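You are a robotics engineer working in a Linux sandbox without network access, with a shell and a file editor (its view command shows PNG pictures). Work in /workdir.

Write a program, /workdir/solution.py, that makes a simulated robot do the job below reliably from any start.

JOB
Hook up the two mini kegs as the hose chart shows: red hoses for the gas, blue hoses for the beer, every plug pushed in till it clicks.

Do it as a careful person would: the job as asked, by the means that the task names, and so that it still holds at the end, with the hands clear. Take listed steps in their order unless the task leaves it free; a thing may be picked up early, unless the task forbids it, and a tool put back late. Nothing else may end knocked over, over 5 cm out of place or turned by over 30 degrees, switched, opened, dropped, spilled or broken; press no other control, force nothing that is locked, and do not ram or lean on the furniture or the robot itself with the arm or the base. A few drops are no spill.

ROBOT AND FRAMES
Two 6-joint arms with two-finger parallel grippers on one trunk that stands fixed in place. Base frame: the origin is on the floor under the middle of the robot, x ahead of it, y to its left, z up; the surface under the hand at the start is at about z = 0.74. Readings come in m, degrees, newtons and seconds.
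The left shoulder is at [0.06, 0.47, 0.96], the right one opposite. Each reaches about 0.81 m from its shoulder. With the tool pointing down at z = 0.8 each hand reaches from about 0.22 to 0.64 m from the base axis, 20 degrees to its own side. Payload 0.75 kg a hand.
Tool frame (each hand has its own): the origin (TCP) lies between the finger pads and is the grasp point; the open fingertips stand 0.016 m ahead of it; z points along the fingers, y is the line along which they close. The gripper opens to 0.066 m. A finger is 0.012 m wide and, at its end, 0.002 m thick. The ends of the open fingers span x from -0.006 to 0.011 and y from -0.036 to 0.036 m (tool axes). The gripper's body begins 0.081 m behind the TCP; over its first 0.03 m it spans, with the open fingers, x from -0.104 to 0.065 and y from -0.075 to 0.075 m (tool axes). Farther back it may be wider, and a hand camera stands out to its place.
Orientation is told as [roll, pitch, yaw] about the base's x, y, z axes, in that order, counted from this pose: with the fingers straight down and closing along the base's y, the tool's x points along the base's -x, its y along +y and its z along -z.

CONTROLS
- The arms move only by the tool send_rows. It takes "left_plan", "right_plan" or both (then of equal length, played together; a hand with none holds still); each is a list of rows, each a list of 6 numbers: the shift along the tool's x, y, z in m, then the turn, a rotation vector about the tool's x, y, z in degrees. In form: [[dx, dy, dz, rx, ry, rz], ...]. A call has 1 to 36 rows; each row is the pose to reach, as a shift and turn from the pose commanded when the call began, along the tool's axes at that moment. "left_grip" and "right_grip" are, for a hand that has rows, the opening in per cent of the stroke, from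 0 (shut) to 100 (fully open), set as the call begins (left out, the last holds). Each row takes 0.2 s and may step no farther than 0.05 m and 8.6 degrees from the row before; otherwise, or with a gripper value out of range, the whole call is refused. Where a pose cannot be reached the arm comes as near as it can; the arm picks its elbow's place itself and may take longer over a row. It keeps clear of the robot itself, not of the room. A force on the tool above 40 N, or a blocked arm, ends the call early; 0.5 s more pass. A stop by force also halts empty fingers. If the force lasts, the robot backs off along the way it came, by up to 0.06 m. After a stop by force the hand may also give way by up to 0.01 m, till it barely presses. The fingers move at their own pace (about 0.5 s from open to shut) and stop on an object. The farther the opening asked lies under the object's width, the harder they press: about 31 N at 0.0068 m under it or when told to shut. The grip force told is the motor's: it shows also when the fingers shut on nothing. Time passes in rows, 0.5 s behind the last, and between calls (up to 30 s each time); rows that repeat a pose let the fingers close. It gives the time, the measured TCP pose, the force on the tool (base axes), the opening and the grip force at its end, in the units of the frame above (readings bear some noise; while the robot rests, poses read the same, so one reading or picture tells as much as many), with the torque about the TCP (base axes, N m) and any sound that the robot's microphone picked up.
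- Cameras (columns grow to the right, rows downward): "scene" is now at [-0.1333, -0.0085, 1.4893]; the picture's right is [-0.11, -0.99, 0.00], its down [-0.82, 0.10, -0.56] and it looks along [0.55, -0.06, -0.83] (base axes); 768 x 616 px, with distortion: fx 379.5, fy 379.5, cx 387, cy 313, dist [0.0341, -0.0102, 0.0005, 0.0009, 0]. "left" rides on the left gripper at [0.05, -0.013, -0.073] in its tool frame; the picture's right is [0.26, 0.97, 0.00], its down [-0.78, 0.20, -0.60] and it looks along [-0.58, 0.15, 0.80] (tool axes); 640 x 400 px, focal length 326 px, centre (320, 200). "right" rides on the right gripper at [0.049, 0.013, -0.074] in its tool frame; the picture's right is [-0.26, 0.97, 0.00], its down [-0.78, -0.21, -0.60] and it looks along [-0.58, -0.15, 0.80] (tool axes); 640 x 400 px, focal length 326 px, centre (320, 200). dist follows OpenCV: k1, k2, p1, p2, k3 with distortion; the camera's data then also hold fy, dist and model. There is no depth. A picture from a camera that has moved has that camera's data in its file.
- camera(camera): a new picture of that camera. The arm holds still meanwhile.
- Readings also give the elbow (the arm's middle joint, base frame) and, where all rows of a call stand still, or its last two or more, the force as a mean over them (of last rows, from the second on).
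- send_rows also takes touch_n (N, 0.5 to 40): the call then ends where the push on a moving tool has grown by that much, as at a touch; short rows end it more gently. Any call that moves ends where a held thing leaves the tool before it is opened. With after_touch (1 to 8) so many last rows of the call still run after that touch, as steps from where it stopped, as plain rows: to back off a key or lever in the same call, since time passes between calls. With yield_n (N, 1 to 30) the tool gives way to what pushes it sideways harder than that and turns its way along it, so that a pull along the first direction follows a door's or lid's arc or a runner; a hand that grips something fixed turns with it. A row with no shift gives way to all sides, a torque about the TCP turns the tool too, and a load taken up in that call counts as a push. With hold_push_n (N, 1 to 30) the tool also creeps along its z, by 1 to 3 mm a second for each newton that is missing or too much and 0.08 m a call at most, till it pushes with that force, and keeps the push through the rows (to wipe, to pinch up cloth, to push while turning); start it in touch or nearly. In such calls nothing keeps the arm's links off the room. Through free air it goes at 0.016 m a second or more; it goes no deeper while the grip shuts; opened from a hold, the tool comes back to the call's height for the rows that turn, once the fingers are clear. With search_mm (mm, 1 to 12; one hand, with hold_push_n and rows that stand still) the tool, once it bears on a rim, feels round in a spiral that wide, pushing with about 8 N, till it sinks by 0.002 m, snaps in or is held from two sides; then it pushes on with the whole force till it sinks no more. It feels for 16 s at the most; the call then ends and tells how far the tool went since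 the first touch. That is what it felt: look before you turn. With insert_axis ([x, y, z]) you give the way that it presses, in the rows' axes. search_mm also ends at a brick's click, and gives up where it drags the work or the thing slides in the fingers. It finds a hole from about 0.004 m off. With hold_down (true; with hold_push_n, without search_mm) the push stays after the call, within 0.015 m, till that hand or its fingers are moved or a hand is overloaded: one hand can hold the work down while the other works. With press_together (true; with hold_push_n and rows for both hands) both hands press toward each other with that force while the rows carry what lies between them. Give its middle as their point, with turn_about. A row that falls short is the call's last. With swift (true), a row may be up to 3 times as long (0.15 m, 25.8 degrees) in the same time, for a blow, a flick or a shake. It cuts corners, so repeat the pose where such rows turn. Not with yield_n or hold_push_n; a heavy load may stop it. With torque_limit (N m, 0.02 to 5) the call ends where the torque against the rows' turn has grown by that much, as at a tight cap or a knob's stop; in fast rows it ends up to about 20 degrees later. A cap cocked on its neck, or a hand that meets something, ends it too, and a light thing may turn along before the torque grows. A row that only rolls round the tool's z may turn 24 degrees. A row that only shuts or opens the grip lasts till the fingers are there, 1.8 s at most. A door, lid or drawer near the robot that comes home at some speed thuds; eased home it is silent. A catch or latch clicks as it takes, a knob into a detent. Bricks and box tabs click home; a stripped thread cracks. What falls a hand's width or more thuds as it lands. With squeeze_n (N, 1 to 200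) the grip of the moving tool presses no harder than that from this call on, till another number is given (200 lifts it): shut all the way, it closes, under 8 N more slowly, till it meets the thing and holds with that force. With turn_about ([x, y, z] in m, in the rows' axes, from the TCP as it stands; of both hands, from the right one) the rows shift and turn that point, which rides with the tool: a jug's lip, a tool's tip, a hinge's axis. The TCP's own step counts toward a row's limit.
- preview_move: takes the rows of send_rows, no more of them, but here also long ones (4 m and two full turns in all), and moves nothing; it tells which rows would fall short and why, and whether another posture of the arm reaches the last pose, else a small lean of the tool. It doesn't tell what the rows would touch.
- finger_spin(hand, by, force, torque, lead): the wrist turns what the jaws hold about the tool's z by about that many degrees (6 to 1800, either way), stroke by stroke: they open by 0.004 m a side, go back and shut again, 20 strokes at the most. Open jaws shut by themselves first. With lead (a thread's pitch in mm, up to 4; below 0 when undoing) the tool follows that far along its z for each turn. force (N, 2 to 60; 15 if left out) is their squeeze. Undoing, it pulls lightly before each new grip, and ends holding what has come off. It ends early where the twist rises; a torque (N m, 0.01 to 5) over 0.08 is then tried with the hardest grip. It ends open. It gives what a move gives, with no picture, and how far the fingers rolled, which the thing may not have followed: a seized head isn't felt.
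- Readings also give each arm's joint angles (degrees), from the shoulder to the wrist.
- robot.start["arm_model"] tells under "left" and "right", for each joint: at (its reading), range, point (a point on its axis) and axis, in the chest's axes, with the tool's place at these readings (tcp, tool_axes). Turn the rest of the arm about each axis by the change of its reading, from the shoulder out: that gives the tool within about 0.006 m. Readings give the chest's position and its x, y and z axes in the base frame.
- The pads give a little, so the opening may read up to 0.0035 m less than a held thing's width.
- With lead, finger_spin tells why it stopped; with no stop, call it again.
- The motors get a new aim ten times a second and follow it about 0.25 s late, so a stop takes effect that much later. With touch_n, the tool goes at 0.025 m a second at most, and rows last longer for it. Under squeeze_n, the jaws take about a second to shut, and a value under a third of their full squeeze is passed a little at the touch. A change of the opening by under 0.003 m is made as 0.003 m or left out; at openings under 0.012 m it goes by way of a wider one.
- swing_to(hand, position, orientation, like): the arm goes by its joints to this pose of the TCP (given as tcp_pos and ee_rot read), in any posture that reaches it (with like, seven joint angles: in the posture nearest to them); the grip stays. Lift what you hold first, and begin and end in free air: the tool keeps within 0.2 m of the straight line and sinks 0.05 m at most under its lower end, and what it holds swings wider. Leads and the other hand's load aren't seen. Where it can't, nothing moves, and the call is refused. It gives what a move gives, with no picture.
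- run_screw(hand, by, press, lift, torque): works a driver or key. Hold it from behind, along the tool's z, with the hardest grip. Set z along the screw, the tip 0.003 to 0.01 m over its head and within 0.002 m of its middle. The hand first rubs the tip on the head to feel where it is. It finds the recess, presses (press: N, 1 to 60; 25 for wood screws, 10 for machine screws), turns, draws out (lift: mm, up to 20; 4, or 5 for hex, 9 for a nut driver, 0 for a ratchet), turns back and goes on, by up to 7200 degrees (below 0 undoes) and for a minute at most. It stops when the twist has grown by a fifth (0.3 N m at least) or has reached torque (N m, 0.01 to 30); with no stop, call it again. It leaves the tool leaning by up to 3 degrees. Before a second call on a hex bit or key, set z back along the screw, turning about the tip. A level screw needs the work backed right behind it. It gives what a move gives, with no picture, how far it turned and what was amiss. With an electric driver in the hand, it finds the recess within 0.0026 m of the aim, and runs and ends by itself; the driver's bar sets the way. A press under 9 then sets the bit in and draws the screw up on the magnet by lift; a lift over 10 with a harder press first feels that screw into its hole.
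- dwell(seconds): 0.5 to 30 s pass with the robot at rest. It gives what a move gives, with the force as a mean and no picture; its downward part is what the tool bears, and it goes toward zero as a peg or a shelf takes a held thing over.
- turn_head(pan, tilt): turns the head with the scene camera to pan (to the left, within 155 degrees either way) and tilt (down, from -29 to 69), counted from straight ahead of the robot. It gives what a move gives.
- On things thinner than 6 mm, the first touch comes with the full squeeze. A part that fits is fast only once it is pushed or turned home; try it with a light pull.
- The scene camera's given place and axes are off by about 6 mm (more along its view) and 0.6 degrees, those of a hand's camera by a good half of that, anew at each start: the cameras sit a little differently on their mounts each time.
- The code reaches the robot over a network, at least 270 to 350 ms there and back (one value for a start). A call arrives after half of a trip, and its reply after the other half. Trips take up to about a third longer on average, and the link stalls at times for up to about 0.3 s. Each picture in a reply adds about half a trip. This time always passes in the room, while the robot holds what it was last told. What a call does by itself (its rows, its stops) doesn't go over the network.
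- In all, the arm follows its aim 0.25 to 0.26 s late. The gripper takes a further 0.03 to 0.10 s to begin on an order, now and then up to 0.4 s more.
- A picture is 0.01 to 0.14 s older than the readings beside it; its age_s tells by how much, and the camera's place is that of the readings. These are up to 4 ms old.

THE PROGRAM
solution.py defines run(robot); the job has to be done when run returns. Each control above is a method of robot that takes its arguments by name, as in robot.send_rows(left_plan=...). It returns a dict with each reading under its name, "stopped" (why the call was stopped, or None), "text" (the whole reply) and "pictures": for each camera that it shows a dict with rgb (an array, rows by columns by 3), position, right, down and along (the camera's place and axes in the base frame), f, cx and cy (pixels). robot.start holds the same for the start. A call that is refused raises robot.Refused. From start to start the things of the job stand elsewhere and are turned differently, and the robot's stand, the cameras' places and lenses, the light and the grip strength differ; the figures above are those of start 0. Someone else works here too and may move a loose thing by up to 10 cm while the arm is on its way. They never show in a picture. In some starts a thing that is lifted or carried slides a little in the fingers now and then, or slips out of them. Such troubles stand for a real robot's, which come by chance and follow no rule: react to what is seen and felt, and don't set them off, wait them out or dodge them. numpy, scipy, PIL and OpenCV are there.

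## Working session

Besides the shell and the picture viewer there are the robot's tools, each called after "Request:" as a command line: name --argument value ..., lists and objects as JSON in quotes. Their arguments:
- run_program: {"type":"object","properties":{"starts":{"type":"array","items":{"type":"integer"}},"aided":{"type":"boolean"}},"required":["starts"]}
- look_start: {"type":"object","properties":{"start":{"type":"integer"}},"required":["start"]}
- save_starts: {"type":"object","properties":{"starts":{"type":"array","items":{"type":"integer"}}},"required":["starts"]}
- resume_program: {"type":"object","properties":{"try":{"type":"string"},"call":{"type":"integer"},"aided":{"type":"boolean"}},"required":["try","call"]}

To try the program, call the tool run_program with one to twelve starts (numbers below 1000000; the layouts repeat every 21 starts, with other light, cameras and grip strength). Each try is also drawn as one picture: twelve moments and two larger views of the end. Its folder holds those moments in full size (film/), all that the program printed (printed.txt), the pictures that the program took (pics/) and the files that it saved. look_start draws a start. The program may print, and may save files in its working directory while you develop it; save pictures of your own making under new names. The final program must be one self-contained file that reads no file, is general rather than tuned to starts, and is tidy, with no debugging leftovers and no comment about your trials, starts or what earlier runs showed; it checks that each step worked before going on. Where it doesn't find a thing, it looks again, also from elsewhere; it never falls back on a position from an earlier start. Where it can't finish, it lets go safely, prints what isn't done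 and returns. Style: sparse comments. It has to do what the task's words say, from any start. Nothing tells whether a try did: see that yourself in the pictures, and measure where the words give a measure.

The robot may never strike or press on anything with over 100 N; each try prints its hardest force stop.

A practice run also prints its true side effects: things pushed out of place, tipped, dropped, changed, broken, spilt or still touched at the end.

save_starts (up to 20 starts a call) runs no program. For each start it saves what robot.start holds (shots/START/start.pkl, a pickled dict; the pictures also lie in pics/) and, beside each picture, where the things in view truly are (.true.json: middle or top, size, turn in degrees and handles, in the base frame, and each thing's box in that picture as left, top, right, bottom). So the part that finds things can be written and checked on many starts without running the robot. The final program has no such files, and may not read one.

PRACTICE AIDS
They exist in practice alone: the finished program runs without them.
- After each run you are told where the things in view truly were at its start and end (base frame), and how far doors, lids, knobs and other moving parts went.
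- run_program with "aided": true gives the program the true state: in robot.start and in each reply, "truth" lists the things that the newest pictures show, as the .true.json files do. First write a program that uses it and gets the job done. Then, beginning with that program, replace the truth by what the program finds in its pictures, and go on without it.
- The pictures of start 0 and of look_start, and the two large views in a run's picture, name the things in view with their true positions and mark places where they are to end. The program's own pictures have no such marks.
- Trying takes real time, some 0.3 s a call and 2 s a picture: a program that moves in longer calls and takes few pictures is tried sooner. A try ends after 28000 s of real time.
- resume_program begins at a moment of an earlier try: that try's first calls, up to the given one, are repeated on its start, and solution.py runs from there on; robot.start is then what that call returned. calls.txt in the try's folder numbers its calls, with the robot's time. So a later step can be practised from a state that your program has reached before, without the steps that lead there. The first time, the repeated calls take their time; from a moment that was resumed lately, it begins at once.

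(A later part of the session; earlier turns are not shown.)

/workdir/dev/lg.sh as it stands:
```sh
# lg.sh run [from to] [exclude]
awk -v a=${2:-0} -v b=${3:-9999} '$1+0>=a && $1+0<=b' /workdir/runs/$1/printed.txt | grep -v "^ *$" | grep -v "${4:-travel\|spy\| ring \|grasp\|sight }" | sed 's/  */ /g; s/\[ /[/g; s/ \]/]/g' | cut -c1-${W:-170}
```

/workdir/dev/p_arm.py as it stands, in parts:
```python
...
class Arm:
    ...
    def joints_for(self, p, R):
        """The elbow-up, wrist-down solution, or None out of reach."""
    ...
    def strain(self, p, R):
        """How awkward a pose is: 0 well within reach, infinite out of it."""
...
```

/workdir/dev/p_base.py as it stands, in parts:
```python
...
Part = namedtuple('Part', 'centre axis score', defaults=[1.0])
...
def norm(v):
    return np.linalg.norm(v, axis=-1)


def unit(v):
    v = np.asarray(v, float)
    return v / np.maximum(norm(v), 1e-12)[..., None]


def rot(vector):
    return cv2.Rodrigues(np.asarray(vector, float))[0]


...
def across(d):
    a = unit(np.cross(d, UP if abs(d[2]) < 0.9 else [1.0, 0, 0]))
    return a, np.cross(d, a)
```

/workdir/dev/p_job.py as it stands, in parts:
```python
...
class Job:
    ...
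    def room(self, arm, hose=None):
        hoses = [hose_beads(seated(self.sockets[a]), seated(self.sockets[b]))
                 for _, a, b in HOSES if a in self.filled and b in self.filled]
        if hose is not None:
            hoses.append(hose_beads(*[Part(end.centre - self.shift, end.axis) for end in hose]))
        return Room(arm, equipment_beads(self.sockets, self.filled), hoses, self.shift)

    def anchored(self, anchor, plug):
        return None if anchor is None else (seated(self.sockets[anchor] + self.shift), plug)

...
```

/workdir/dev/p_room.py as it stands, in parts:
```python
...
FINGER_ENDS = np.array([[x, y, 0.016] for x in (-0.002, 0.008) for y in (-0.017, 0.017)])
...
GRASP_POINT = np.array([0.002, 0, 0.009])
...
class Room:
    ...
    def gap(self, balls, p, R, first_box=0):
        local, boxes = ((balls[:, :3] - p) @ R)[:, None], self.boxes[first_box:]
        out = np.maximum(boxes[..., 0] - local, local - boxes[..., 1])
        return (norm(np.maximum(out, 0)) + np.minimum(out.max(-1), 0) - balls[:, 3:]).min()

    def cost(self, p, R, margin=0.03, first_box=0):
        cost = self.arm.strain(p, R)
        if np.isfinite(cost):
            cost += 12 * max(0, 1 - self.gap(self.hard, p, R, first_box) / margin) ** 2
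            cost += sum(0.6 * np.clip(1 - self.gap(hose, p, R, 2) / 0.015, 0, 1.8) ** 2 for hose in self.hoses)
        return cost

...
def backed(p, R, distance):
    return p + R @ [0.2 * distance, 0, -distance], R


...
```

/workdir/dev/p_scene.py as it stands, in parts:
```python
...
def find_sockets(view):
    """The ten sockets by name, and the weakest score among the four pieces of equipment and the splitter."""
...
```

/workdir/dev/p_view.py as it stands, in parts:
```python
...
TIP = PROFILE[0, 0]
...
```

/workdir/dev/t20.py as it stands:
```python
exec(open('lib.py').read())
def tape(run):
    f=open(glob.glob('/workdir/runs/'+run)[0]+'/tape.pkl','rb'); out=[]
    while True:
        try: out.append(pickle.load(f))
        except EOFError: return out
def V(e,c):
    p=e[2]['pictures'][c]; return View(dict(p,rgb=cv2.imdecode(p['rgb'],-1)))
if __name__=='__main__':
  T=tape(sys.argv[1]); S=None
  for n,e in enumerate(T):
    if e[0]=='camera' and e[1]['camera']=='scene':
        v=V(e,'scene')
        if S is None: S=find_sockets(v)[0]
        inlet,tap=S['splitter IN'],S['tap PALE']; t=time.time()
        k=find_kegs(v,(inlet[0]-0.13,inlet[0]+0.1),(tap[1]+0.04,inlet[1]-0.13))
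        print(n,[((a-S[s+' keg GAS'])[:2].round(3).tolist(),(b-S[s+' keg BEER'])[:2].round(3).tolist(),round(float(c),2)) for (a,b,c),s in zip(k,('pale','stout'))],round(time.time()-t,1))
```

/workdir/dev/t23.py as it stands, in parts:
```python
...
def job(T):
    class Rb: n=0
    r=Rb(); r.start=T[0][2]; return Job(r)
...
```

View /workdir/v/m.png

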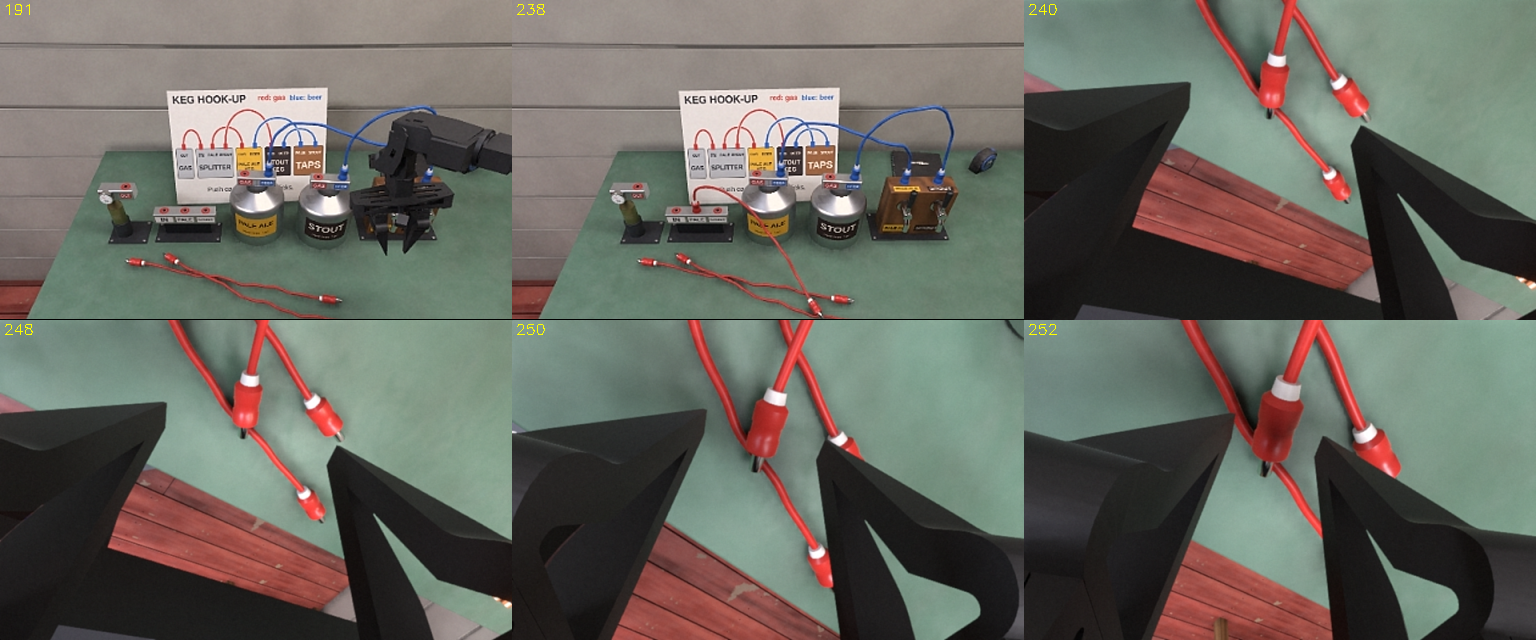

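```bash
cd /workdir/dev; cat p_view.py p_scene.py
```

```text
# ---------------------------------------------------------------- pictures

class View:
    """A picture with its camera, and maps of how red and how blue each pixel is."""

    def __init__(self, pic, mount=(0, 0, 0)):
        self.rgb = np.asarray(pic['rgb'], np.float32)
        self.R = Rotation.from_matrix(np.column_stack([pic['right'], pic['down'], pic['along']])).as_matrix()
        self.pos = pic['position'] + self.R @ mount
        self.f = float(pic['f'])
        self.K = np.array([[self.f, 0, pic['cx']], [0, pic.get('fy', self.f), pic['cy']], [0, 0, 1.0]])
        self.K[:2, 2] -= 0.5
        self.dist = np.array(pic.get('dist', np.zeros(5)), float)
        self.smooth = cv2.GaussianBlur(self.rgb, (0, 0), 0.7)
        self.colour = {colour: tint(self.smooth, colour) for colour in ('red', 'blue')}

    def project(self, points):
        c = (np.asarray(points, float) - self.pos) @ self.R
        z = np.maximum(c[..., 2], 1e-3)
        x, y = c[..., 0] / z, c[..., 1] / z
        if self.dist.any():
            k1, k2, p1, p2, k3 = self.dist[:5]
            r2 = np.minimum(x * x + y * y, 3.0)
            g = 1 + r2 * (k1 + r2 * (k2 + r2 * k3))
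            x, y = (x * g + 2 * p1 * x * y + p2 * (r2 + 2 * x * x), y * g + 2 * p2 * x * y + p1 * (r2 + 2 * y * y))
        return np.stack([self.K[0, 0] * x + self.K[0, 2], self.K[1, 1] * y + self.K[1, 2]], -1)

    def rays(self, uv):
        uv = np.asarray(uv, float)
        n = cv2.undistortPoints(uv.reshape(-1, 1, 2), self.K, self.dist).reshape(uv.shape)
        return unit(np.concatenate([n, np.ones(n.shape[:-1] + (1,))], -1) @ self.R.T)

    def at_height(self, uv, z):
        d = self.rays(uv)
        return self.pos + d * ((z - self.pos[2]) / d[..., 2])[..., None]

    def depth(self, points):
        return (np.asarray(points) - self.pos) @ self.R[:, 2]

    def shows(self, uv, margin=0):
        h, w = self.rgb.shape[:2]
        return ((uv >= margin) & (uv <= np.array([w, h]) - 1 - margin)).all(-1)


def tint(rgb, colour):
    """How surely pixels have the hoses' red or blue, from 0 to 1."""
    r, g, b = rgb[..., 0], rgb[..., 1], rgb[..., 2]
    if colour == 'red':
        strength = (r - g - 1.2 * np.abs(g - b)) / (r + g + 20)
    else:
        strength = np.minimum(b - r, 2.2 * (b - g)) / (b + r + 20)
    return np.clip((strength - 0.08) / 0.24, 0, 1)


def sample(image, uv):
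    flat = np.asarray(uv, np.float32).reshape(-1, 2)
    parts = [cv2.remap(image, flat[None, i:i + 30000], None, cv2.INTER_LINEAR, borderMode=cv2.BORDER_REPLICATE)[0]
             for i in range(0, len(flat), 30000)]
    return np.concatenate(parts).reshape(uv.shape[:-1] + image.shape[2:])


def edge_profiles(view, colour, uv, normal, coloured, reach):
    """How clear an edge is (0 to 1) at each half pixel along each normal, and where exactly it lies."""
    t = np.arange(-reach - 2.5, reach + 2.51, 0.5)
    line = uv[:, None] + t[None, :, None] * normal[:, None]
    tangent = (normal[:, ::-1] * [1, -1])[:, None]
    rgb = sum(sample(view.smooth, line + k * tangent) for k in (-1, 0, 1)) / 3
    i = np.arange(5, len(t) - 5)
    slope = norm(rgb[:, 2:] - rgb[:, :-2])
    before, here, after = slope[:, i - 2], slope[:, i - 1], slope[:, i]
    peak = (here >= before) & (here > after)
    place = t[i] + 0.25 * (after - before) / np.where(peak, 2 * here - before - after + 1e-6, np.inf)
    clear = 1 - np.exp(-(here / (3 + 0.04 * norm(rgb[:, i]))) ** 2)
    s = tint(rgb, colour)
    drop = (s[:, i - 5] + s[:, i - 3] - s[:, i + 3] - s[:, i + 5]) / 2
    clear = clear * np.where(coloured[:, None], np.clip(2 * drop, 0, 1), 1)
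    return place, clear * peak * view.shows(line[:, i], 1)


def fit_outline(view, colour, outline, centre, axis, sd_axis, reach, prior=None):
    """Moves a model with a centre and an axis till its outline lies on the picture's edges."""
    prior = axis if prior is None else prior
    stiff = np.r_[np.full(3, 1 / 0.01), np.full(2, 1 / np.radians(sd_axis)), 1 / 0.1] ** 2
    swell = score = 0.0
    for reach in (reach, reach, max(2, reach // 2), 2, 2):
        if view.depth(centre) < 0.04:
            return Part(centre, axis, 0.0)
        points, tangents, outward, coloured = outline(view, centre, axis)
        uv = view.project(points)
        normal = unit(view.project(points + 1e-5 * tangents) - uv)[:, ::-1] * [1, -1]
        normal *= np.sign(np.sum(normal * (view.project(points + 1e-5 * outward) - uv), 1))[:, None]
        place, clear = edge_profiles(view, colour, uv, normal, coloured, reach)
        a, b = across(axis)
        arm = points - centre
        moves = [np.broadcast_to(e, arm.shape) for e in np.eye(3)] + [np.cross(a, arm), np.cross(b, arm)]
        J = [np.sum((view.project(points + 1e-5 * m) - uv) * normal, 1) / 1e-5 for m in moves]
        J = np.column_stack(J + [coloured])
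        back = np.cross(axis, prior)
        pull = stiff * np.r_[0, 0, 0, back @ a, back @ b, -swell]
        place = place - swell * coloured[:, None]
        x = np.zeros(6)
        for share in (1, 0.7, 0.5, 0.35, 0.25, 0.2):
            width = share * reach
            miss = place - (J @ x)[:, None]
            near = clear * np.exp(-0.5 * (miss / width) ** 2)
            near *= np.where(coloured, 1, min(1, 0.8 / width))[:, None] / (near.sum(1, keepdims=True) + 0.2) / width
            x = np.linalg.solve(J.T @ (J * near.sum(1)[:, None]) + np.diag(stiff), J.T @ (near * place).sum(1) + pull)
        centre, axis, swell = centre + x[:3], rot(x[3] * a + x[4] * b) @ axis, swell + x[5]
        match = (clear * np.exp(-0.5 * (miss / 0.7) ** 2)).max(1)
        score = match.mean() * min(1, 2 * match[coloured].mean())
    return Part(centre, axis, float(score))


# A plug's profile: (place along the axis from the middle of its coloured body towards the tip, radius).
PROFILE = 0.001 * np.array([(28, 0), (28, 2.6), (27, 3.75), (14.5, 3.75), (14.5, 7.9), (13, 9), (7, 9), (3.5, 8.4),
                            (0, 8.4), (-3.5, 9), (-11.85, 9), (-14.8, 5.9), (-20.8, 5), (-20.8, 0)])
BODY = (np.arange(13) >= 3) & (np.arange(13) <= 10)
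RIMS = np.array([1, 2, 3, 4, 5, 10, 11, 12])
SIDES = {2: 9, 5: 6, 7: 2, 9: 7, 10: 3, 11: 4}
TIP = PROFILE[0, 0]
RING_RADII = 0.011, 0.0055


def plug_outline(view, centre, axis, held=False):
    """Visible points on a plug's outline and colour borders, with tangents and outward directions."""
    eye = view.pos - centre
    e1 = unit(eye - (eye @ axis) * axis)
    frame = np.array([axis, e1, np.cross(axis, e1)])
    eye = frame @ eye
    run = unit(np.diff(PROFILE, axis=0))
    normals = run[:, ::-1] * [1, -1]

    def spun(flat, phi):
        return np.stack([flat[..., 0] + 0 * phi, flat[..., 1] * np.cos(phi), flat[..., 1] * np.sin(phi)], -1)

    rim = np.concatenate([np.full(int(PROFILE[k, 1] * 4400), k) for k in RIMS])
    phi = np.concatenate([(np.arange(n) + 0.5) * 2 * np.pi / n for n in np.bincount(rim)[RIMS]])
    points = spun(PROFILE[rim], phi)
    front, rear = [np.sum(spun(normals[k], phi) * (eye - points), 1) > 0 for k in (rim - 1, rim)]
    border = BODY[rim - 1] != BODY[rim]
    keep = np.where(border, front & rear, front != rear) | (front & rear & (rim == 4))
    forward = np.where(border, BODY[rim], rear)
    coloured = (BODY[rim] | border) & ~((rim <= 5) & (eye[0] > PROFILE[4, 0]))
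    parts = [[v[keep] for v in (points, spun(np.array([0, 1.0]), phi + np.pi / 2),
                                spun(np.where(forward[:, None], -run[rim], run[rim - 1]), phi), coloured)]]
    face = np.repeat(list(SIDES), list(SIDES.values()))
    share = np.concatenate([(np.arange(n) + 0.5) / n for n in SIDES.values()])[:, None]
    flat = PROFILE[face] * (1 - share) + PROFILE[face + 1] * share
    cos = (np.sum(normals[face] * flat, 1) - normals[face, 0] * eye[0]) / (normals[face, 1] * max(eye[1], 1e-4))
    keep = (np.abs(cos) < 0.98) & ~(held & BODY[face] & (flat[:, 0] > -0.005))
    for sign in (1, -1):
        phi = sign * np.arccos(np.clip(cos, -1, 1))
        parts.append([v[keep] for v in (spun(flat, phi), spun(run[face], phi), spun(normals[face], phi), BODY[face])])
    points, tangents, outward, coloured = [np.concatenate(v) for v in zip(*parts)]
    sight = points[:, None] + unit(eye - points)[:, None] * np.arange(0.001, 0.04, 0.0015)[:, None]
    inside = np.interp(-sight[..., 0], -PROFILE[:, 0], PROFILE[:, 1]) - 0.0003 > norm(sight[..., 1:])
    seen = ~inside.any(1)
    return centre + points[seen] @ frame, tangents[seen] @ frame, outward[seen] @ frame, coloured[seen]


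def held_outline(view, centre, axis):
    return plug_outline(view, centre, axis, held=True)


def fit_held(view, colour, centre, axis, hinge):
    """The plug between the fingers, which may have pivoted about their closing line."""
    ray = unit(centre - view.pos)
    starts = [(centre + ray * far, rot(hinge * turn) @ axis) for turn in (0, -0.15, 0.15) for far in (0, -0.003, 0.003)]
    fits = [fit_outline(view, colour, held_outline, *start, 15, 5, axis) for start in starts]
    if max(fit.score for fit in fits) < 0.7:
        for turn, slide, far in itertools.product((0, -0.3, 0.3, -0.6, 0.6), (0, -0.005, 0.005, -0.01, 0.01), (-0.003, 0.003)):
            turned = rot(hinge * turn) @ axis
            fits.append(fit_outline(view, colour, held_outline, centre + slide * turned + ray * far, turned, 15, 7))
    return max(fits, key=lambda fit: fit.score)


def ring_outline(view, centre, axis):
    a, b = across(axis)
    phi = np.r_[np.arange(64) / 64, np.arange(24) / 24][:, None] * 2 * np.pi
    out = np.cos(phi) * a + np.sin(phi) * b
    radius, sign = np.repeat([RING_RADII, (1, -1)], (64, 24), 1)[..., None]
    return centre + radius * out, np.cross(axis, out), sign * out, np.ones(len(out), bool)


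def grid_points(view, centre, radius, step, depths):
    """Places round a guess: across the line of sight on a grid, along it at shares of the distance."""
    ray = centre - view.pos
    a, b = across(unit(ray))
    t = np.arange(-radius, radius + 1e-9, step)
    u, v = [w.ravel() for w in np.meshgrid(t, t)]
    near = np.hypot(u, v) <= radius
    plane = ray + u[near, None] * a + v[near, None] * b
    return view.pos + np.concatenate([plane * share for share in depths])


def best_apart(view, places, scores, count, least, apart):
    """Indices of the best-scoring places that lie apart in the picture."""
    uv, scores, found = view.project(places), scores.copy(), []
    while len(found) < count and scores.max() > least:
        found.append(scores.argmax())
        scores[norm(uv - uv[found[-1]]) < apart * view.f / view.depth(places[found[-1]])] = -9
    return found


def template_score(view, colour, places, parts):
    """Weighted sum over parts (weight, offsets) of the colour found at each place plus the offsets."""
    uv = view.project(places)
    middle = places.mean(0)
    scale = (view.depth(middle) / view.depth(places))[:, None, None]
    total = 0
    for weight, offsets in parts:
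        shift = view.project(middle + offsets) - view.project(middle)
        total = total + weight * sample(view.colour[colour], uv[:, None] + scale * shift).mean(1)
    return total * view.shows(uv)


def find_rings(view, colour, guess, axis, radius):
    """Socket rings near a guess, as (centre, axis, score)."""
    a, b = across(axis)
    phi = np.arange(16)[:, None] * np.pi / 8
    circle = np.cos(phi) * a + np.sin(phi) * b
    parts = [(1, 0.0083 * circle), (-0.8, 0.0135 * circle), (-0.5, 0.0025 * circle[::4])]
    spread = min(0.3, radius / norm(guess - view.pos))
    places = grid_points(view, guess, radius, 0.001 + radius / 100, 1 + spread * np.linspace(-1, 1, 5))
    scores = template_score(view, colour, places, parts)
    return [fit_outline(view, colour, ring_outline, places[i], axis, 4, 4)
            for i in best_apart(view, places, scores, 7, 0.2, 0.008)]


def plug_template(ray, axis):
    side = unit(np.cross(axis, ray))
    along = np.cross(ray, side)
    sin, cos = axis @ along, abs(axis @ ray)
    half = 0.0135 * sin + 0.0075 * cos

    def at(s, t):
        return np.array([a * along + b * side for a in s for b in t])

    return [(1, at(np.linspace(-0.7, 0.7, 4) * half, (-0.0062, 0.0062))),
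            (-0.7, at(np.linspace(-0.7, 0.7, 3) * half, (-0.0115, 0.0115))),
            (-0.3, at((half + 0.004,), (-0.006, 0, 0.006))),
            (-0.3, at((-0.0175 * sin - 0.005 * cos,), (-0.003, 0.003))),
            (0.2, at((-0.026 * sin - 0.005 * cos, -0.032 * sin - 0.005 * cos), (0,)))]


def find_plugs(view, colour, guess, axis, radius, sd_axis):
    """Plugs near a guess, as (centre, axis, score). The axis points to the tip."""
    ray = unit(guess - view.pos)
    spread = min(0.3, radius / norm(guess - view.pos))
    places = grid_points(view, guess, radius, 0.002, 1 + spread * np.linspace(-1, 1, 5))
    places = places[sample(cv2.blur(view.colour[colour], (9, 9)), view.project(places)) > 0.3]
    if not len(places):
        return []
    turns = np.radians(np.arange(-min(2 * sd_axis, 165), min(2 * sd_axis, 180) + 1, 15))
    axes = [rot(ray * t) @ axis for t in turns - turns[np.abs(turns).argmin()]]
    scores = np.array([template_score(view, colour, places, plug_template(ray, a)) for a in axes])
    tips = (0, -0.4, 0.4, -0.8, 0.8)[:1 + 2 * (sd_axis > 12) + 2 * (sd_axis > 24)]
    reach = max(3, int(0.0028 * view.f / view.depth(guess)))

    def best_fit(starts):
        return max((fit_outline(view, colour, plug_outline, *start, sd_axis, reach) for start in starts),
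                   key=lambda fit: fit.score)

    found = []
    for i in best_apart(view, places, scores.max(0), 3, 0.25, 0.012):
        a = axes[scores[:, i].argmax()]
        side = unit(np.cross(a, ray))
        fit = best_fit((places[i], rot(side * t) @ a) for t in tips)
        if fit.score < 0.7 and not found:
            # A hose that lies against a plug makes it look wider and nearer.
            place = view.pos + unit(places[i] - view.pos) * norm(guess - view.pos)
            fit = best_fit([fit[:2]] + [(place + s * side + t * a, rot(ray * turn) @ a) for turn in (-0.2, 0, 0.2)
                                        for s in (-0.006, -0.003, 0, 0.003, 0.006) for t in (-0.004, 0, 0.004)])
        found.append(fit)
    return found


# A finger's outline near its end, in tool axes from the middle of its inner face: outer edge, end, inner edge.
FINGER_EDGES = 0.001 * np.array([[(12, 12.5, -6), (7.9, 1.9, 16)], [(7.9, 0, 16), (-2, 0, 16)], [(-2, 0, 16), (-9.8, 2.1, -6)]])


def fit_mount(view, p, R, width):
    """How far a hand's camera sits from its given place (in its own axes), told by the fingers, and the score."""
    share = np.arange(0.05, 1, 0.1)[:, None]
    points = np.vstack([a + share * (b - a) for a, b in FINGER_EDGES]) + [0, width / 2, 0]
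    tangents = np.repeat(FINGER_EDGES[:, 1] - FINGER_EDGES[:, 0], len(share), 0)
    points, tangents = p + np.vstack([points, points * [1, -1, 1]]) @ R.T, np.vstack([tangents, tangents * [-1, 1, -1]]) @ R.T
    outward = unit(view.project(points + 0.01 * tangents) - view.project(points))[:, ::-1] * [-1, 1]
    light, best = np.log(view.smooth.max(-1) + 10), np.zeros(3)
    for step, n, reach in ((0.0012, 11, 3), (0.0004, 4, 1.5), (0.00013, 4, 0.8)):
        shifts = best + np.mgrid[-n:n + 1, -n:n + 1, -n:n + 1].reshape(3, -1).T * step * [1, 1, 2]
        uv = view.project(points - (shifts @ view.R.T)[:, None])
        scores = np.tanh(2 * (sample(light, uv + reach * outward) - sample(light, uv - reach * outward))).mean(1)
        best = shifts[scores.argmax()]
    return best, scores.max()


# ---------------------------------------------------------------- the bench, from the head

def circle(radius, count):
    phi = np.arange(count) * 2 * np.pi / count
    return radius * np.column_stack([np.cos(phi), np.sin(phi), 0 * phi])


def level_grid(xs, ys, z, step):
    x, y = np.meshgrid(np.arange(*xs, step), np.arange(*ys, step), indexing='ij')
    return np.stack([x, y, np.full(x.shape, z)], -1)


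def patch_score(view, colour, places, parts):
    return sum(weight * sample(view.colour[colour], view.project(places[..., None, :] + offsets)).mean(-1)
               for weight, offsets in parts)


def ring_score(view, colour, places):
    round_about = np.vstack([circle(0.018, 8)[[0, 1, 2, 6, 7]], circle(0.026, 4)[:1]])
    return patch_score(view, colour, places, [(1, circle(0.0068, 8)), (-1, round_about)])


def find_kegs(view, inlet, tap):
    """The (gas, beer) sockets and scores of the two kegs between the splitter and the taps, the pale ale first."""
    grid = level_grid((inlet[0] - 0.16, inlet[0] + 0.1), (tap[1] + 0.04, inlet[1] - 0.13), KEG_TOP, 0.003)
    label = [(1, np.array([[0, y, z] for y in (-0.012, 0, 0.012) for z in (-0.006, -0.016)]))]
    maps = {}
    for colour in ('red', 'blue'):
        maps[colour] = ring_score(view, colour, grid), patch_score(view, colour, grid, label)
    yaws = np.radians(np.arange(-60, 61, 5))
    scores = np.zeros((len(yaws),) + grid.shape[:2])
    for score, yaw in zip(scores, yaws):
        for colour, side in (('red', 1), ('blue', -1)):
            for image, place in zip(maps[colour], ([0, side * KEG_SPAN, 0], [-0.016, side * 0.024, 0])):
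                shift = -(rot(UP * yaw) @ place)[:2] / 0.003
                score += np.sqrt(np.clip(ndimage.shift(image, shift, order=1), 0, 1) + 0.02) / 4
    scores -= 0.06 * yaws[:, None, None] ** 2
    kegs = []
    for _ in range(2):
        k, i, j = np.unravel_index(scores.argmax(), scores.shape)
        half = rot(UP * yaws[k]) @ [0, KEG_SPAN, 0]
        kegs.append((grid[i, j] + half, grid[i, j] - half, scores[k, i, j]))
        scores[:, np.abs(grid[..., 1] - grid[i, j, 1]) < 0.1] = -1

    def yellow(keg):
        wall = (keg[0] + keg[1]) / 2 + circle(0.06, 48)[16:33, None] - np.arange(0.09, 0.15, 0.01)[:, None] * UP
        r, g, b = sample(view.smooth, view.project(wall.reshape(-1, 3))).T
        return np.mean((r > g) & (g > 1.8 * b + 10))

    return sorted(kegs, key=yellow, reverse=True)


def find_sockets(view):
    """The ten sockets by name, and the weakest score among the four pieces of equipment and the splitter."""
    def best_row(colour, grid, offsets):
        scores = np.mean([ring_score(view, colour, grid + offset) for offset in offsets], 0)
        return grid.reshape(-1, 3)[scores.argmax()], scores.max()

    def near(place, radius):
        return level_grid(*[(v - radius, v + radius) for v in place[:2]], place[2], 0.002)

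    row = np.array([[0, 0, 0], [0, -0.052, 0], [0, -0.104, 0]])
    regulator, taps = np.array([0, 0.074, 0.077]), np.array([[0.027, -0.56, 0.07], [0.027, -0.64, 0.07]])
    grid = level_grid((0.38, 0.72), (-0.05, 0.6), SPLITTER_TOP, 0.003)
    scores = sum(ndimage.maximum_filter(ring_score(view, colour, grid + offset), size)
                 for colour, offsets, size in (('red', row, 1), ('red', [regulator], 5), ('blue', taps, 7))
                 for offset in offsets)
    inlet, a = best_row('red', near(grid.reshape(-1, 3)[scores.argmax()], 0.01), row)
    outlet, b = best_row('red', near(inlet + regulator, 0.012), row[:1])
    tap, c = best_row('blue', near(inlet + taps[0], 0.025), taps - taps[0])
    pale, stout = find_kegs(view, inlet, tap)
    places = [outlet, *(inlet + row), *pale[:2], *stout[:2], *(tap + taps - taps[0])]
    return dict(zip(SOCKETS, places)), (a, b, c, pale[2], stout[2])


def find_bench_plugs(view, colour, back):
    """Plugs on the bench in front of x = back, best first."""
    grid = level_grid((0.12, back), (-0.75, 0.75), BENCH + 0.01, 0.002)
    thick = cv2.GaussianBlur(sample(view.colour[colour], view.project(grid)), (0, 0), 2.6)
    thick -= cv2.medianBlur((255 * thick).astype(np.uint8), 31) / 255
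    white = np.clip((view.smooth.min(-1) / (cv2.blur(view.smooth.max(-1), (9, 9)) + 5) - 0.7) / 0.3, 0, 1)
    found = []
    for peak in grid[(thick == ndimage.maximum_filter(thick, 7)) & (thick > 0.45)]:
        places = peak + level_grid((-0.004, 0.005), (-0.006, 0.007), 0, 0.002).reshape(-1, 3)
        ray = unit(peak - view.pos)
        fits = []
        for heading, dip in itertools.product(circle(1, 36), (0, 0.6)):
            axis = heading * np.cos(dip) - UP * np.sin(dip)
            collar = sample(white, view.project(places - 0.0185 * axis))
            scores = template_score(view, colour, places, plug_template(ray, axis)) + 0.3 * collar - 0.1 * dip
            fits.append(Part(places[scores.argmax()], axis, float(scores.max())))
        found.append(max(fits, key=lambda fit: fit.score))
    found.sort(key=lambda fit: -fit.score)
    ends = np.array([[centre, centre - 0.0185 * axis] for centre, axis, _ in found])
    return [fit for i, fit in enumerate(found) if fit.score > 0.55 and (norm(ends[:i] - ends[i]) > [0.014, 0.009]).all()]


def gaps_from(view, colour, start, goals):
    """For each goal, how far the best way to it from the start has to leave the hoses of this colour."""
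    uv = view.project(np.vstack([start, goals])).round().astype(int)
    uv = np.clip(uv, 0, np.array(view.rgb.shape[1::-1]) - 1)
    low, high = np.maximum(uv.min(0) - 90, 0), uv.max(0) + 90
    cost = 1.03 - np.clip(2.5 * view.colour[colour][low[1]:high[1], low[0]:high[0]], 0, 1)
    node = np.arange(cost.size).reshape(cost.shape)
    pairs = [(node[:-1], node[1:]), (node[:, :-1], node[:, 1:]), (node[:-1, :-1], node[1:, 1:]), (node[1:, :-1], node[:-1, 1:])]
    a, b = [np.concatenate([pair[k].ravel() for pair in pairs]) for k in (0, 1)]
    graph = sparse.csr_matrix(((cost.flat[a] + cost.flat[b]) / 2, (a, b)), (cost.size, cost.size))
    nodes = node[uv[:, 1] - low[1], uv[:, 0] - low[0]]
    return dijkstra(graph, directed=False, indices=nodes[0])[nodes[1:]] * view.depth(start) / view.f
```

```bash
cd /workdir; W=230 sh dev/lg.sh 032_start4 299 470 'ring|depth|held|travel|lean|push|try |grasp left|grasp right|sight' | head -50; python3 dev/show.py 032_start4 3 0.8 299s 315-319s 357s 373s 382s 407s 432s
```

```text
299 598 FIRST splitter STOUT left cost 2.502 [0.412 0.242 0.75] [0.1736 0.9848 0.] crowd 0.0 spot [0.3191 -0.1347 0.753]
299 598 grasp left cost -0.0 pitch 43.0 y_z 0.0
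299 598 travel left [0.4014 0.1818 0.842] cost 0.0 gap 0.111
301 606 sight [([0.398, 0.248, 0.747], [0.03, 1.0, -0.03], 0.82)] [([0.411, 0.252, 0.749], 90)]
301 606 grasp left cost 0.0 pitch 43.0 y_z 0.0
303 608 sight [([0.401, 0.25, 0.749], [0.03, 1.0, -0.03], 0.81)] [([0.411, 0.252, 0.749], 90)]
303 608 grasp left cost 0.0 pitch 43.0 y_z 0.0
305 611 sight [([0.402, 0.25, 0.749], [0.02, 1.0, -0.02], 0.8)] [([0.411, 0.252, 0.749], 90)]
305 611 grasp left cost 0.0 pitch 43.0 y_z 0.0
307 613 sight [([0.403, 0.251, 0.748], [0.02, 1.0, -0.01], 0.76)] [([0.411, 0.252, 0.749], 90)]
307 613 grasp left cost 0.0 pitch 43.0 y_z 0.0
309 616 sight [([0.404, 0.252, 0.748], [0.02, 1.0, 0.01], 0.77)] [([0.411, 0.252, 0.749], 90)]
309 616 grasp left cost 0.0 pitch 43.0 y_z 0.0
310 618 shut 16.4 [-0.5577 -0.9944 -1.8961]
312 620 held [2.7 -0.3 10.] pitch 41.5 side -0.7 0.729 0.016 [([0.406, 0.254, 0.804], 91)]
312 620 plant 0.914 [0.3191 -0.1347 0.753] [0.289 -0.1681 0.]
312 620 travel left [0.3682 -0.1434 1.1496] cost 0.045 gap 0.096
315 630 spy scene [([0.367, -0.16, 1.147], 51), ([0.239, -0.18, 0.772], 3), ([0.57, 0.205, 0.832], 0), ([0.624, 0.051, 0.933], 1)]
317 633 spy scene [([0.42, -0.102, 1.051], 51), ([0.57, 0.205, 0.832], 0), ([0.624, 0.051, 0.933], 1)]
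317 633 travel left [0.4853 0.0677 0.9091] cost 0.0 gap 0.067
319 638 held [4.3 -0.7 10.8] pitch 41.4 side -0.1 0.763 0.016 [([0.488, 0.055, 0.897], 4)]
319 638 rings [([-0.01, 0.023, -0.014], 0.95, 2.18), ([-0.018, 0.126, -0.019], 0.87, -8.57)]
320 638 spy scene [([0.488, 0.055, 0.897], 4), ([0.57, 0.205, 0.832], 0), ([0.624, 0.051, 0.933], 1)]
320 638 insert splitter STOUT left cost 1.783 az 4.0
322 641 held [4. -0.6 10.7] pitch 41.9 side -0.5 0.786 0.016 [([0.511, 0.114, 0.861], 2)]
322 641 ring [(array([0.5673, 0.1699, 0.8138]), array([0.034, 0.056, 0.998]), 0.94)]
324 645 held [4.1 -0.7 10.4] pitch 41.6 side -0.1 0.839 0.016 [([0.556, 0.155, 0.853], 2)]
324 645 ring [(array([0.5711, 0.1671, 0.8189]), array([0.027, 0.06 , 0.998]), 0.75)]
326 647 held [3.8 -0.6 10.5] pitch 41.8 side -0.1 0.846 0.016 [([0.56, 0.154, 0.858], 3)]
326 647 ring [(array([0.5704, 0.1664, 0.8196]), array([0.025, 0.06 , 0.998]), 0.94)]
328 649 held [4.2 -0.5 10.4] pitch 41.7 side -0.1 0.815 0.016 [([0.568, 0.152, 0.853], 2)]
328 649 ring [(array([0.5703, 0.1661, 0.8196]), array([0.03 , 0.061, 0.998]), 0.88)]
332 660 try [-0.7 0.] pre [-1.9 0.8 1.3] end [-0.7 1.2 -1.7] [6.5, -4.7, 11.0]
334 662 held [3.8 -0.5 10.2] pitch 41.9 side -0.0 0.745 0.016 [([0.569, 0.153, 0.844], 3)]
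334 662 depth 1.281
337 666 held [3.8 -0.6 10.5] pitch 42.5 side 0.1 0.819 0.016 [([0.57, 0.153, 0.851], 2)]
337 666 ring [(array([0.5707, 0.1656, 0.8196]), array([0.026, 0.059, 0.998]), 0.84)]
341 677 try [0.7 0.] pre [0.2 -0.2 1.3] end [-0.3 0.7 -7.2] [3.6, -0.9, 8.3]
343 679 held [4.1 -0.4 10.3] pitch 41.9 side -0.3 0.62 0.016 [([0.569, 0.153, 0.839], 3)]
343 679 depth 7.355
344 679 spy scene [([0.569, 0.153, 0.839], 3), ([0.57, 0.205, 0.832], 0), ([0.624, 0.051, 0.933], 1)]
344 679 lean [1.4 0.6 -0.1] hole [-1.4 0.5 -7.4]
346 688 push 16 [0.1 0.2 -0.3] [-0.2, 5.8, 15.7]
348 691 held [3.7 -0.7 10.8] pitch 42.9 side -0.1 0.63 0.016 [([0.568, 0.153, 0.838], 4)]
348 691 lean [-1. 0.6 -0.] hole [-0. 0.9 -7.8]
350 699 heard send_rows snap
350 699 push 18 [0.2 0.5 -6.8] [12.3, -7.2, 15.6]
350 699 SEATED splitter STOUT
353 705 slip out -4.35 [0.2943 0.1577 0.8998] [-0.2579 -0.0219 -0.9659]
355 709 spy scene [([0.569, 0.152, 0.832], 2), ([0.57, 0.205, 0.832], 0), ([0.624, 0.051, 0.933], 1)]
```

View /workdir/v/m.png

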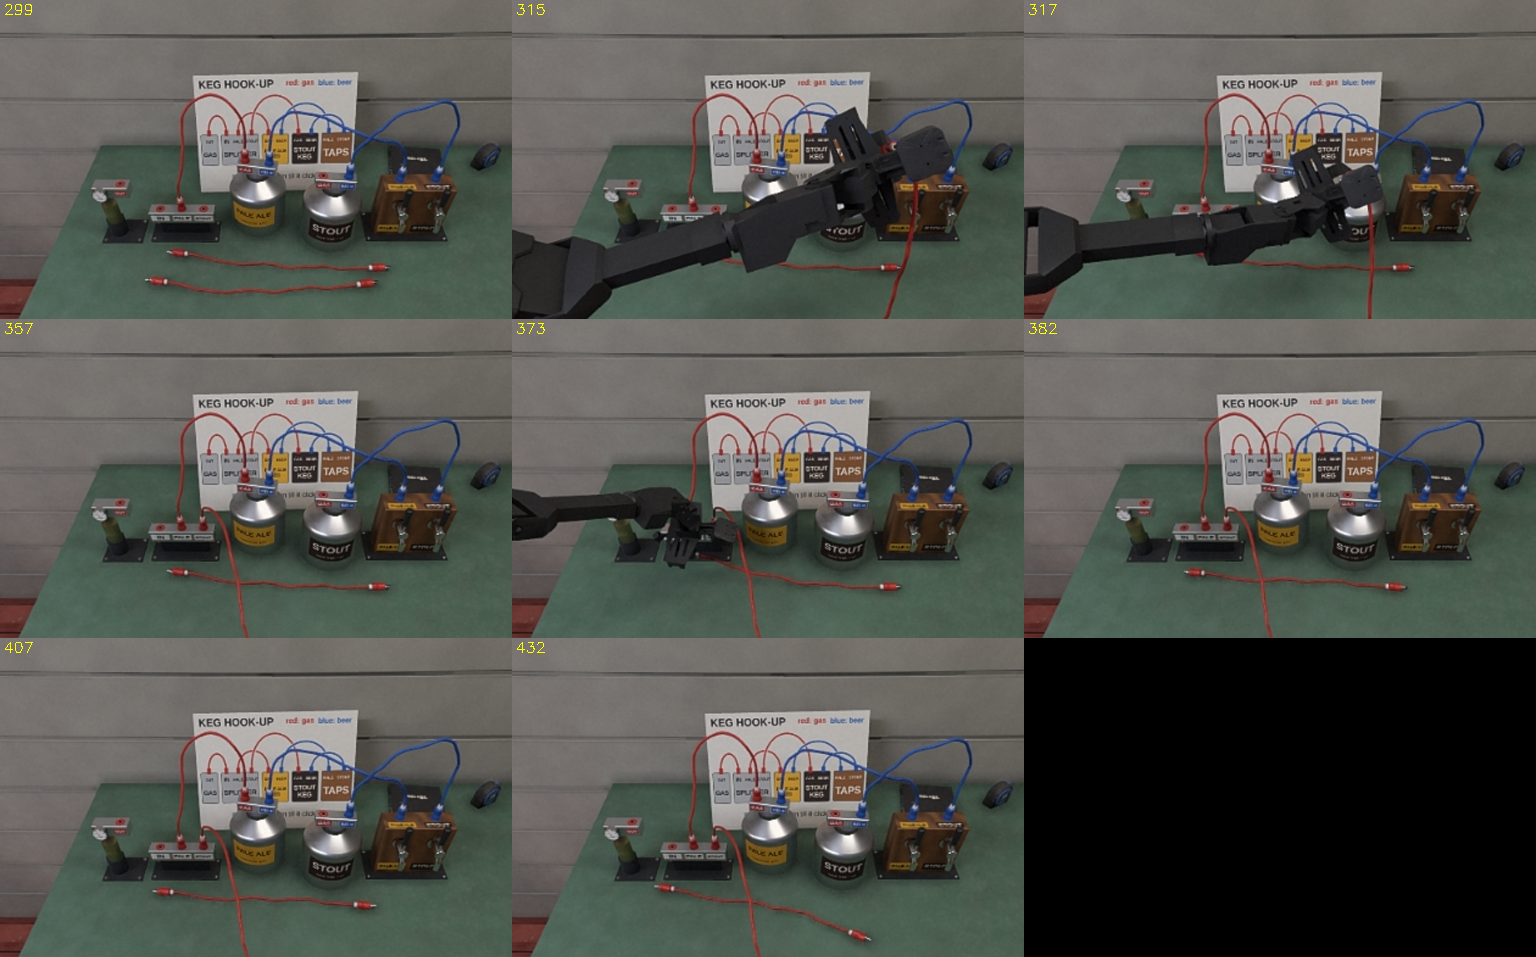

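```bash
cd /workdir/dev; cat t23.py; cat > t26.py <<'E'
import re,glob,ast,sys,numpy as np
np.set_printoptions(precision=3,suppress=True)
def arr(s): return np.array([float(x) for x in s.replace('[','').replace(']','').split()])
for d in sorted(sum([glob.glob('/workdir/runs/%s_*'%r) for r in sys.argv[1:]],[])):
    L=open(d+'/printed.txt').read().split('\n')
    for i,l in enumerate(L):
        if ' FIRST ' in l: name=l.split('FIRST ')[1].split(' cost')[0]
        if ' plant ' in l:
            a=re.findall(r'\[[^\]]*\]',l); spot,place=arr(a[0]),arr(a[1])
            sp=[x for x in L[i+1:i+5] if 'spy' in x][:1]
            if not sp: continue
            P=ast.literal_eval(sp[0].split('scene ')[1])
            hi=[np.array(p) for p,t in P if p[2]>1.05]; lo=[np.array(p) for p,t in P if p[2]<0.82]; tl=[t for p,t in P if p[2]>1.05]
            nx=next((x for x in L[i:] if ' sight ' in x),''); 
            sec=next((x for x in L[i:] if ' SECOND ' in x),'')
            tr=nx[nx.rfind('[(['):] if nx.endswith(')]') else ''
            print(d.split('/')[-1][4:],name,'spot',spot[:2],'place',place[:2],'err',(lo[0]-place).round(3) if lo else None,'off %.3f'%np.linalg.norm((lo[0]-hi[0])[:2]) if lo and hi else '',tl,'end',tr)
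E
python3 t26.py 031 032
```

```text
exec(open('lib.py').read()); exec(''.join(open(f).read() for f in ('p_arm.py','p_room.py','p_job.py')))
from t20 import tape,V
def job(T):
    class Rb: n=0
    r=Rb(); r.start=T[0][2]; return Job(r)
if __name__=='__main__':
  for run,n in (('030_start3',72),('030_start4',94)):
    T=tape(run); j=job(T); a=j.arms[1]
    j.state=T[n-2][2]; p0,R0=a.pose_for(a.q+a.slack(a.q)[0])
    print(run,T[n][2]['right_joint angles'],T[n][2]['right_tcp_pos'],T[n][2]['right_wrist_force'])
    for i,r in enumerate(T[n][1]['right_plan']):
        p,R=p0+R0@r[:3],R0@rot(np.radians(r[3:]))
        if i%2==0 and i>10: print(i+1,p.round(3),np.degrees(a.joints_for(p,R)).round(0),round(a.strain(p,R),1))
start1 tap PALE right spot [ 0.295 -0.154] place [ 0.263 -0.13 ] err [ 0.01  -0.017  0.768] off 0.081 [42] end [([0.266, -0.249, 0.761], 57)]
start1 tap STOUT right spot [ 0.331 -0.195] place [ 0.284 -0.143] err [0.001 0.033 0.772] off 0.134 [41] end 
start1 splitter PALE left spot [ 0.302 -0.065] place [ 0.275 -0.095] err [-0.01  -0.018  0.768] off 0.115 [42] end [([0.289, -0.119, 0.753], 67)]
start1 splitter STOUT left spot [ 0.326 -0.18 ] place [ 0.369 -0.112] err [-0.023  0.02   0.772] off 0.113 [42] end [([0.283, -0.204, 0.751], 76)]
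start1 splitter IN left spot [ 0.326 -0.076] place [ 0.289 -0.135] err [-0.032 -0.04   0.781] off 0.145 [42] end [([0.307, -0.108, 0.751], 77)]
start2 tap PALE right spot [ 0.329 -0.183] place [ 0.266 -0.153] err [-0.074  0.027  0.791] off 0.157 [48] end [([0.357, -0.322, 0.753], 67)]
start2 tap STOUT right spot [ 0.363 -0.209] place [ 0.307 -0.166] err [-0.014  0.059  0.78 ] off 0.148 [47] end [([0.282, -0.439, 0.752], 70)]
start2 splitter PALE left spot [ 0.338 -0.062] place [ 0.291 -0.114] err [-0.022  0.003  0.775] off 0.115 [46] end [([0.332, -0.099, 0.751], 77)]
start2 splitter STOUT left spot [ 0.338 -0.114] place [ 0.291 -0.166] err [0.007 0.043 0.769] off 0.089 [46] end [([0.346, -0.158, 0.751], 78)]
start2 regulator OUT left spot [0.363 0.093] place [0.316 0.041] err [-0.033  0.015  0.777] off 0.103 [46] end [([0.33, 0.092, 0.754], 62)]
start3 pale keg BEER right spot [ 0.372 -0.243] place [ 0.325 -0.296] err [ 0.017 -0.018  0.767] off 0.103 [45] end [([0.378, -0.301, 0.755], 61)]
start4 tap PALE right spot [ 0.352 -0.124] place [ 0.296 -0.081] err [-0.075  0.105  0.808] off 0.210 [48] end [([0.344, -0.285, 0.752], 70)]
start4 stout keg BEER right spot [ 0.325 -0.374] place [ 0.27  -0.417] err [-0.013 -0.065  0.786] off 0.161 [46] end [([0.344, -0.393, 0.755], 60)]
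start4 splitter PALE left spot [ 0.341 -0.059] place [ 0.294 -0.111] err [-0.019  0.015  0.772] off 0.094 [50] end [([0.322, -0.089, 0.751], 76)]
start4 stout keg GAS right spot [0.409 0.129] place [0.425 0.103] err [-0.063  0.034  0.784] off 0.155 [49] end [([0.379, 0.101, 0.756], 55)]
start4 regulator OUT left spot [0.368 0.096] place [0.321 0.044] err [-0.029 -0.034  0.773] off 0.125 [50] end [([0.308, 0.158, 0.753], 67)]
start3 tap PALE right spot [ 0.327 -0.103] place [ 0.297 -0.069] err [-0.029  0.039  0.774] off 0.147 [46] end [([0.309, -0.216, 0.749], 90), ([0.33, -0.241, 0.752], 71)]
start3 tap STOUT right spot [ 0.373 -0.148] place [ 0.349 -0.11 ] err [0.006 0.029 0.774] off 0.125 [45] end [([0.343, -0.258, 0.752], 69)]
start3 splitter PALE left spot [ 0.384 -0.183] place [ 0.421 -0.09 ] err [-0.014 -0.025  0.77 ] off 0.119 [47] end [([0.399, -0.203, 0.752], 71)]
start3 splitter STOUT left spot [ 0.325 -0.205] place [ 0.378 -0.12 ] err [-0.036 -0.001  0.773] off 0.125 [46] end [([0.336, -0.234, 0.751], 76)]
start3 regulator OUT left spot [0.351 0.013] place [ 0.327 -0.025] err [-0.    -0.047  0.769] off 0.138 [47] end [([0.329, 0.022, 0.752], 69)]
start4 tap PALE right spot [ 0.373 -0.068] place [ 0.343 -0.034] err [-0.054  0.041  0.79 ] off 0.148 [48] end [([0.398, -0.195, 0.759], 92), ([0.367, -0.178, 0.752], 67)]
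start4 stout keg BEER right spot [ 0.33  -0.372] place [ 0.295 -0.399] err [-0.006 -0.041  0.786] off 0.138 [46] end [([0.344, -0.387, 0.755], 58)]
start4 splitter PALE left spot [ 0.339 -0.06 ] place [ 0.309 -0.094] err [-0.043 -0.028  0.775] off 0.130 [50] end [([0.311, -0.077, 0.751], 77)]
start4 splitter STOUT left spot [ 0.319 -0.135] place [ 0.289 -0.168] err [-0.05  -0.012  0.772] off 0.130 [51] end [([0.494, 0.217, 0.749], 90)]
start5 tap PALE right spot [ 0.362 -0.082] place [ 0.332 -0.048] err [ 0.027 -0.017  0.764] off 0.090 [45] end [([0.378, -0.211, 0.752], 69)]
start5 tap STOUT right spot [ 0.362 -0.162] place [ 0.332 -0.128] err [0.02  0.005 0.765] off 0.114 [45] end [([0.363, -0.28, 0.753], 67)]
start5 splitter PALE left spot [ 0.356 -0.15 ] place [ 0.362 -0.141] err [-0.017  0.023  0.767] off 0.108 [42] end [([0.349, -0.161, 0.751], 76)]
start6 tap PALE right spot [ 0.377 -0.069] place [ 0.347 -0.035] err [-0.047  0.082  0.806] off 0.183 [48] end [([0.363, -0.197, 0.752], 71)]
start6 tap STOUT right spot [ 0.362 -0.209] place [ 0.326 -0.182] err [-0.011  0.078  0.803] off 0.164 [47] end [([0.351, -0.202, 0.752], 67)]
start6 splitter PALE left spot [ 0.341 -0.053] place [ 0.311 -0.087] err [-0.002 -0.004  0.774] off 0.117 [39] end [([0.324, -0.082, 0.757], 76)]
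start7 tap PALE right spot [ 0.357 -0.164] place [ 0.321 -0.137] err [-0.05   0.092  0.808] off 0.195 [48] end [([0.337, -0.231, 0.76], 56)]
start7 tap STOUT right spot [ 0.372 -0.184] place [ 0.342 -0.15 ] err [-0.076  0.094  0.814] off 0.210 [49] end [([0.276, -0.414, 0.752], 68)]
start7 splitter PALE left spot [ 0.334 -0.102] place [ 0.304 -0.136] err [-0.001 -0.029  0.767] off 0.127 [42] end [([0.321, -0.131, 0.751], 76)]
start7 splitter STOUT left spot [ 0.366 -0.216] place [ 0.342 -0.254] err [ 0.078 -0.026  0.753]  [] end [([0.428, -0.246, 0.752], 70)]
start7 regulator OUT left spot [0.39  0.002] place [ 0.366 -0.036] err [-0.039  0.002  0.769] off 0.134 [43] end [([0.376, 0.017, 0.752], 69)]
start8 tap PALE right spot [ 0.336 -0.113] place [ 0.3   -0.086] err [0.003 0.028 0.772] off 0.132 [46] end [([0.332, -0.182, 0.758], 59)]
start8 tap STOUT right spot [ 0.351 -0.133] place [ 0.321 -0.099] err [-0.002  0.006  0.769] off 0.113 [46] end [([0.343, -0.257, 0.753], 67)]
start8 splitter PALE left spot [ 0.359 -0.117] place [ 0.349 -0.134] err [-0.037 -0.055  0.778] off 0.147 [48] end [([0.349, -0.107, 0.751], 76)]
start8 splitter STOUT left spot [ 0.359 -0.169] place [ 0.386 -0.127] err [-0.004 -0.018  0.773] off 0.098 [46] end [([0.354, -0.149, 0.752], 70)]
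start8 regulator OUT left spot [0.339 0.082] place [0.309 0.048] err [-0.023 -0.059  0.785] off 0.149 [47] end [([0.316, 0.111, 0.754], 63)]
```

```bash
cd /workdir/dev; cat > t27.py <<'E'
from t23 import *
import re,sys
np.set_printoptions(precision=3,suppress=True,linewidth=200)
def setup(run,call):
    T=tape(run); j=job(T); L=open('/workdir/runs/%s/printed.txt'%run).read().split('\n')
    n=next(int(l.split()[0]) for l in L if ' survey ' in l)
    j.sockets,_=find_sockets(V(T,n)); j.state={**T[0][2],**T[call][2]}
    j.filled={l.split('SEATED ')[1].strip() for l in L if 'SEATED' in l and int(l.split()[0])<call}
    return T,j,L
def parts(room,plug):
    centre,axis=plug[:2]; rear=max(0,-axis[2]); floor=centre[2]-max(0.009+0.01*rear,0.003+TIP*rear); top=-across(axis)[1]
    for tilt in (43,35):
      for roll in (-24,-12,0,12,24):
        over=rot(axis*np.radians(roll))@top; z=axis*np.sin(np.radians(tilt))-over*np.cos(np.radians(tilt)); y=np.cross(axis,over); R=np.column_stack([np.cross(y,z),y,z]); p=centre-R@GRASP_POINT
        q=room.arm.joints_for(p,R)
        print('   ',tilt,roll,'lift %.1f'%(1000*(floor-0.0005-p[2]-(FINGER_ENDS@R[2]).min())),'strain %.1f'%room.arm.strain(p,R),'gap %.0f'%(1000*room.gap(room.hard,p,R)),'hose',[round(1000*room.gap(h,p,R,2)) for h in room.hoses[-1:]],'back %.1f'%room.cost(*backed(p,R,.1),.04), None if q is None else np.degrees(q).round(0))
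if __name__=='__main__':
  for run,call,anchor in (('032_start4',157,'stout keg BEER'),('032_start8',255,'splitter PALE'),('032_start8',417,'splitter STOUT'),('032_start5',60,'tap PALE')):
    T,j,L=setup(run,call); l=next(l for l in L if l.split()[:1]==[str(call)] and 'sight' in l); c,a,s=eval(l.split('sight ')[1].split('] [')[0]+']')[0]
    arm=j.arms[list(T[call][2]['pictures'])[0]=='right']; plug=Part(np.array(c),unit(a)); print(run,arm.side,plug[:2],j.sockets[anchor])
    parts(j.room(arm,j.anchored(anchor,plug)),plug)
  print(np.degrees(arm.range).T)
E
grep -n "^def V" -A3 t20.py; python3 t27.py
```

```text
7:def V(e,c):
8-    p=e[2]['pictures'][c]; return View(dict(p,rgb=cv2.imdecode(p['rgb'],-1)))
9-if __name__=='__main__':
10-  T=tape(sys.argv[1]); S=NoneTraceback (most recent call last):
  File "/workdir/dev/t27.py", line 19, in <module>
    T,j,L=setup(run,call); l=next(l for l in L if l.split()[:1]==[str(call)] and 'sight' in l); c,a,s=eval(l.split('sight ')[1].split('] [')[0]+']')[0]
          ~~~~~^^^^^^^^^^
  File "/workdir/dev/t27.py", line 7, in setup
    j.sockets,_=find_sockets(V(T,n)); j.state={**T[0][2],**T[call][2]}
                             ~^^^^^
  File "/workdir/dev/t20.py", line 8, in V
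    p=e[2]['pictures'][c]; return View(dict(p,rgb=cv2.imdecode(p['rgb'],-1)))
      ~~~~^^^^^^^^^^^^
TypeError: tuple indices must be integers or slices, not str
```

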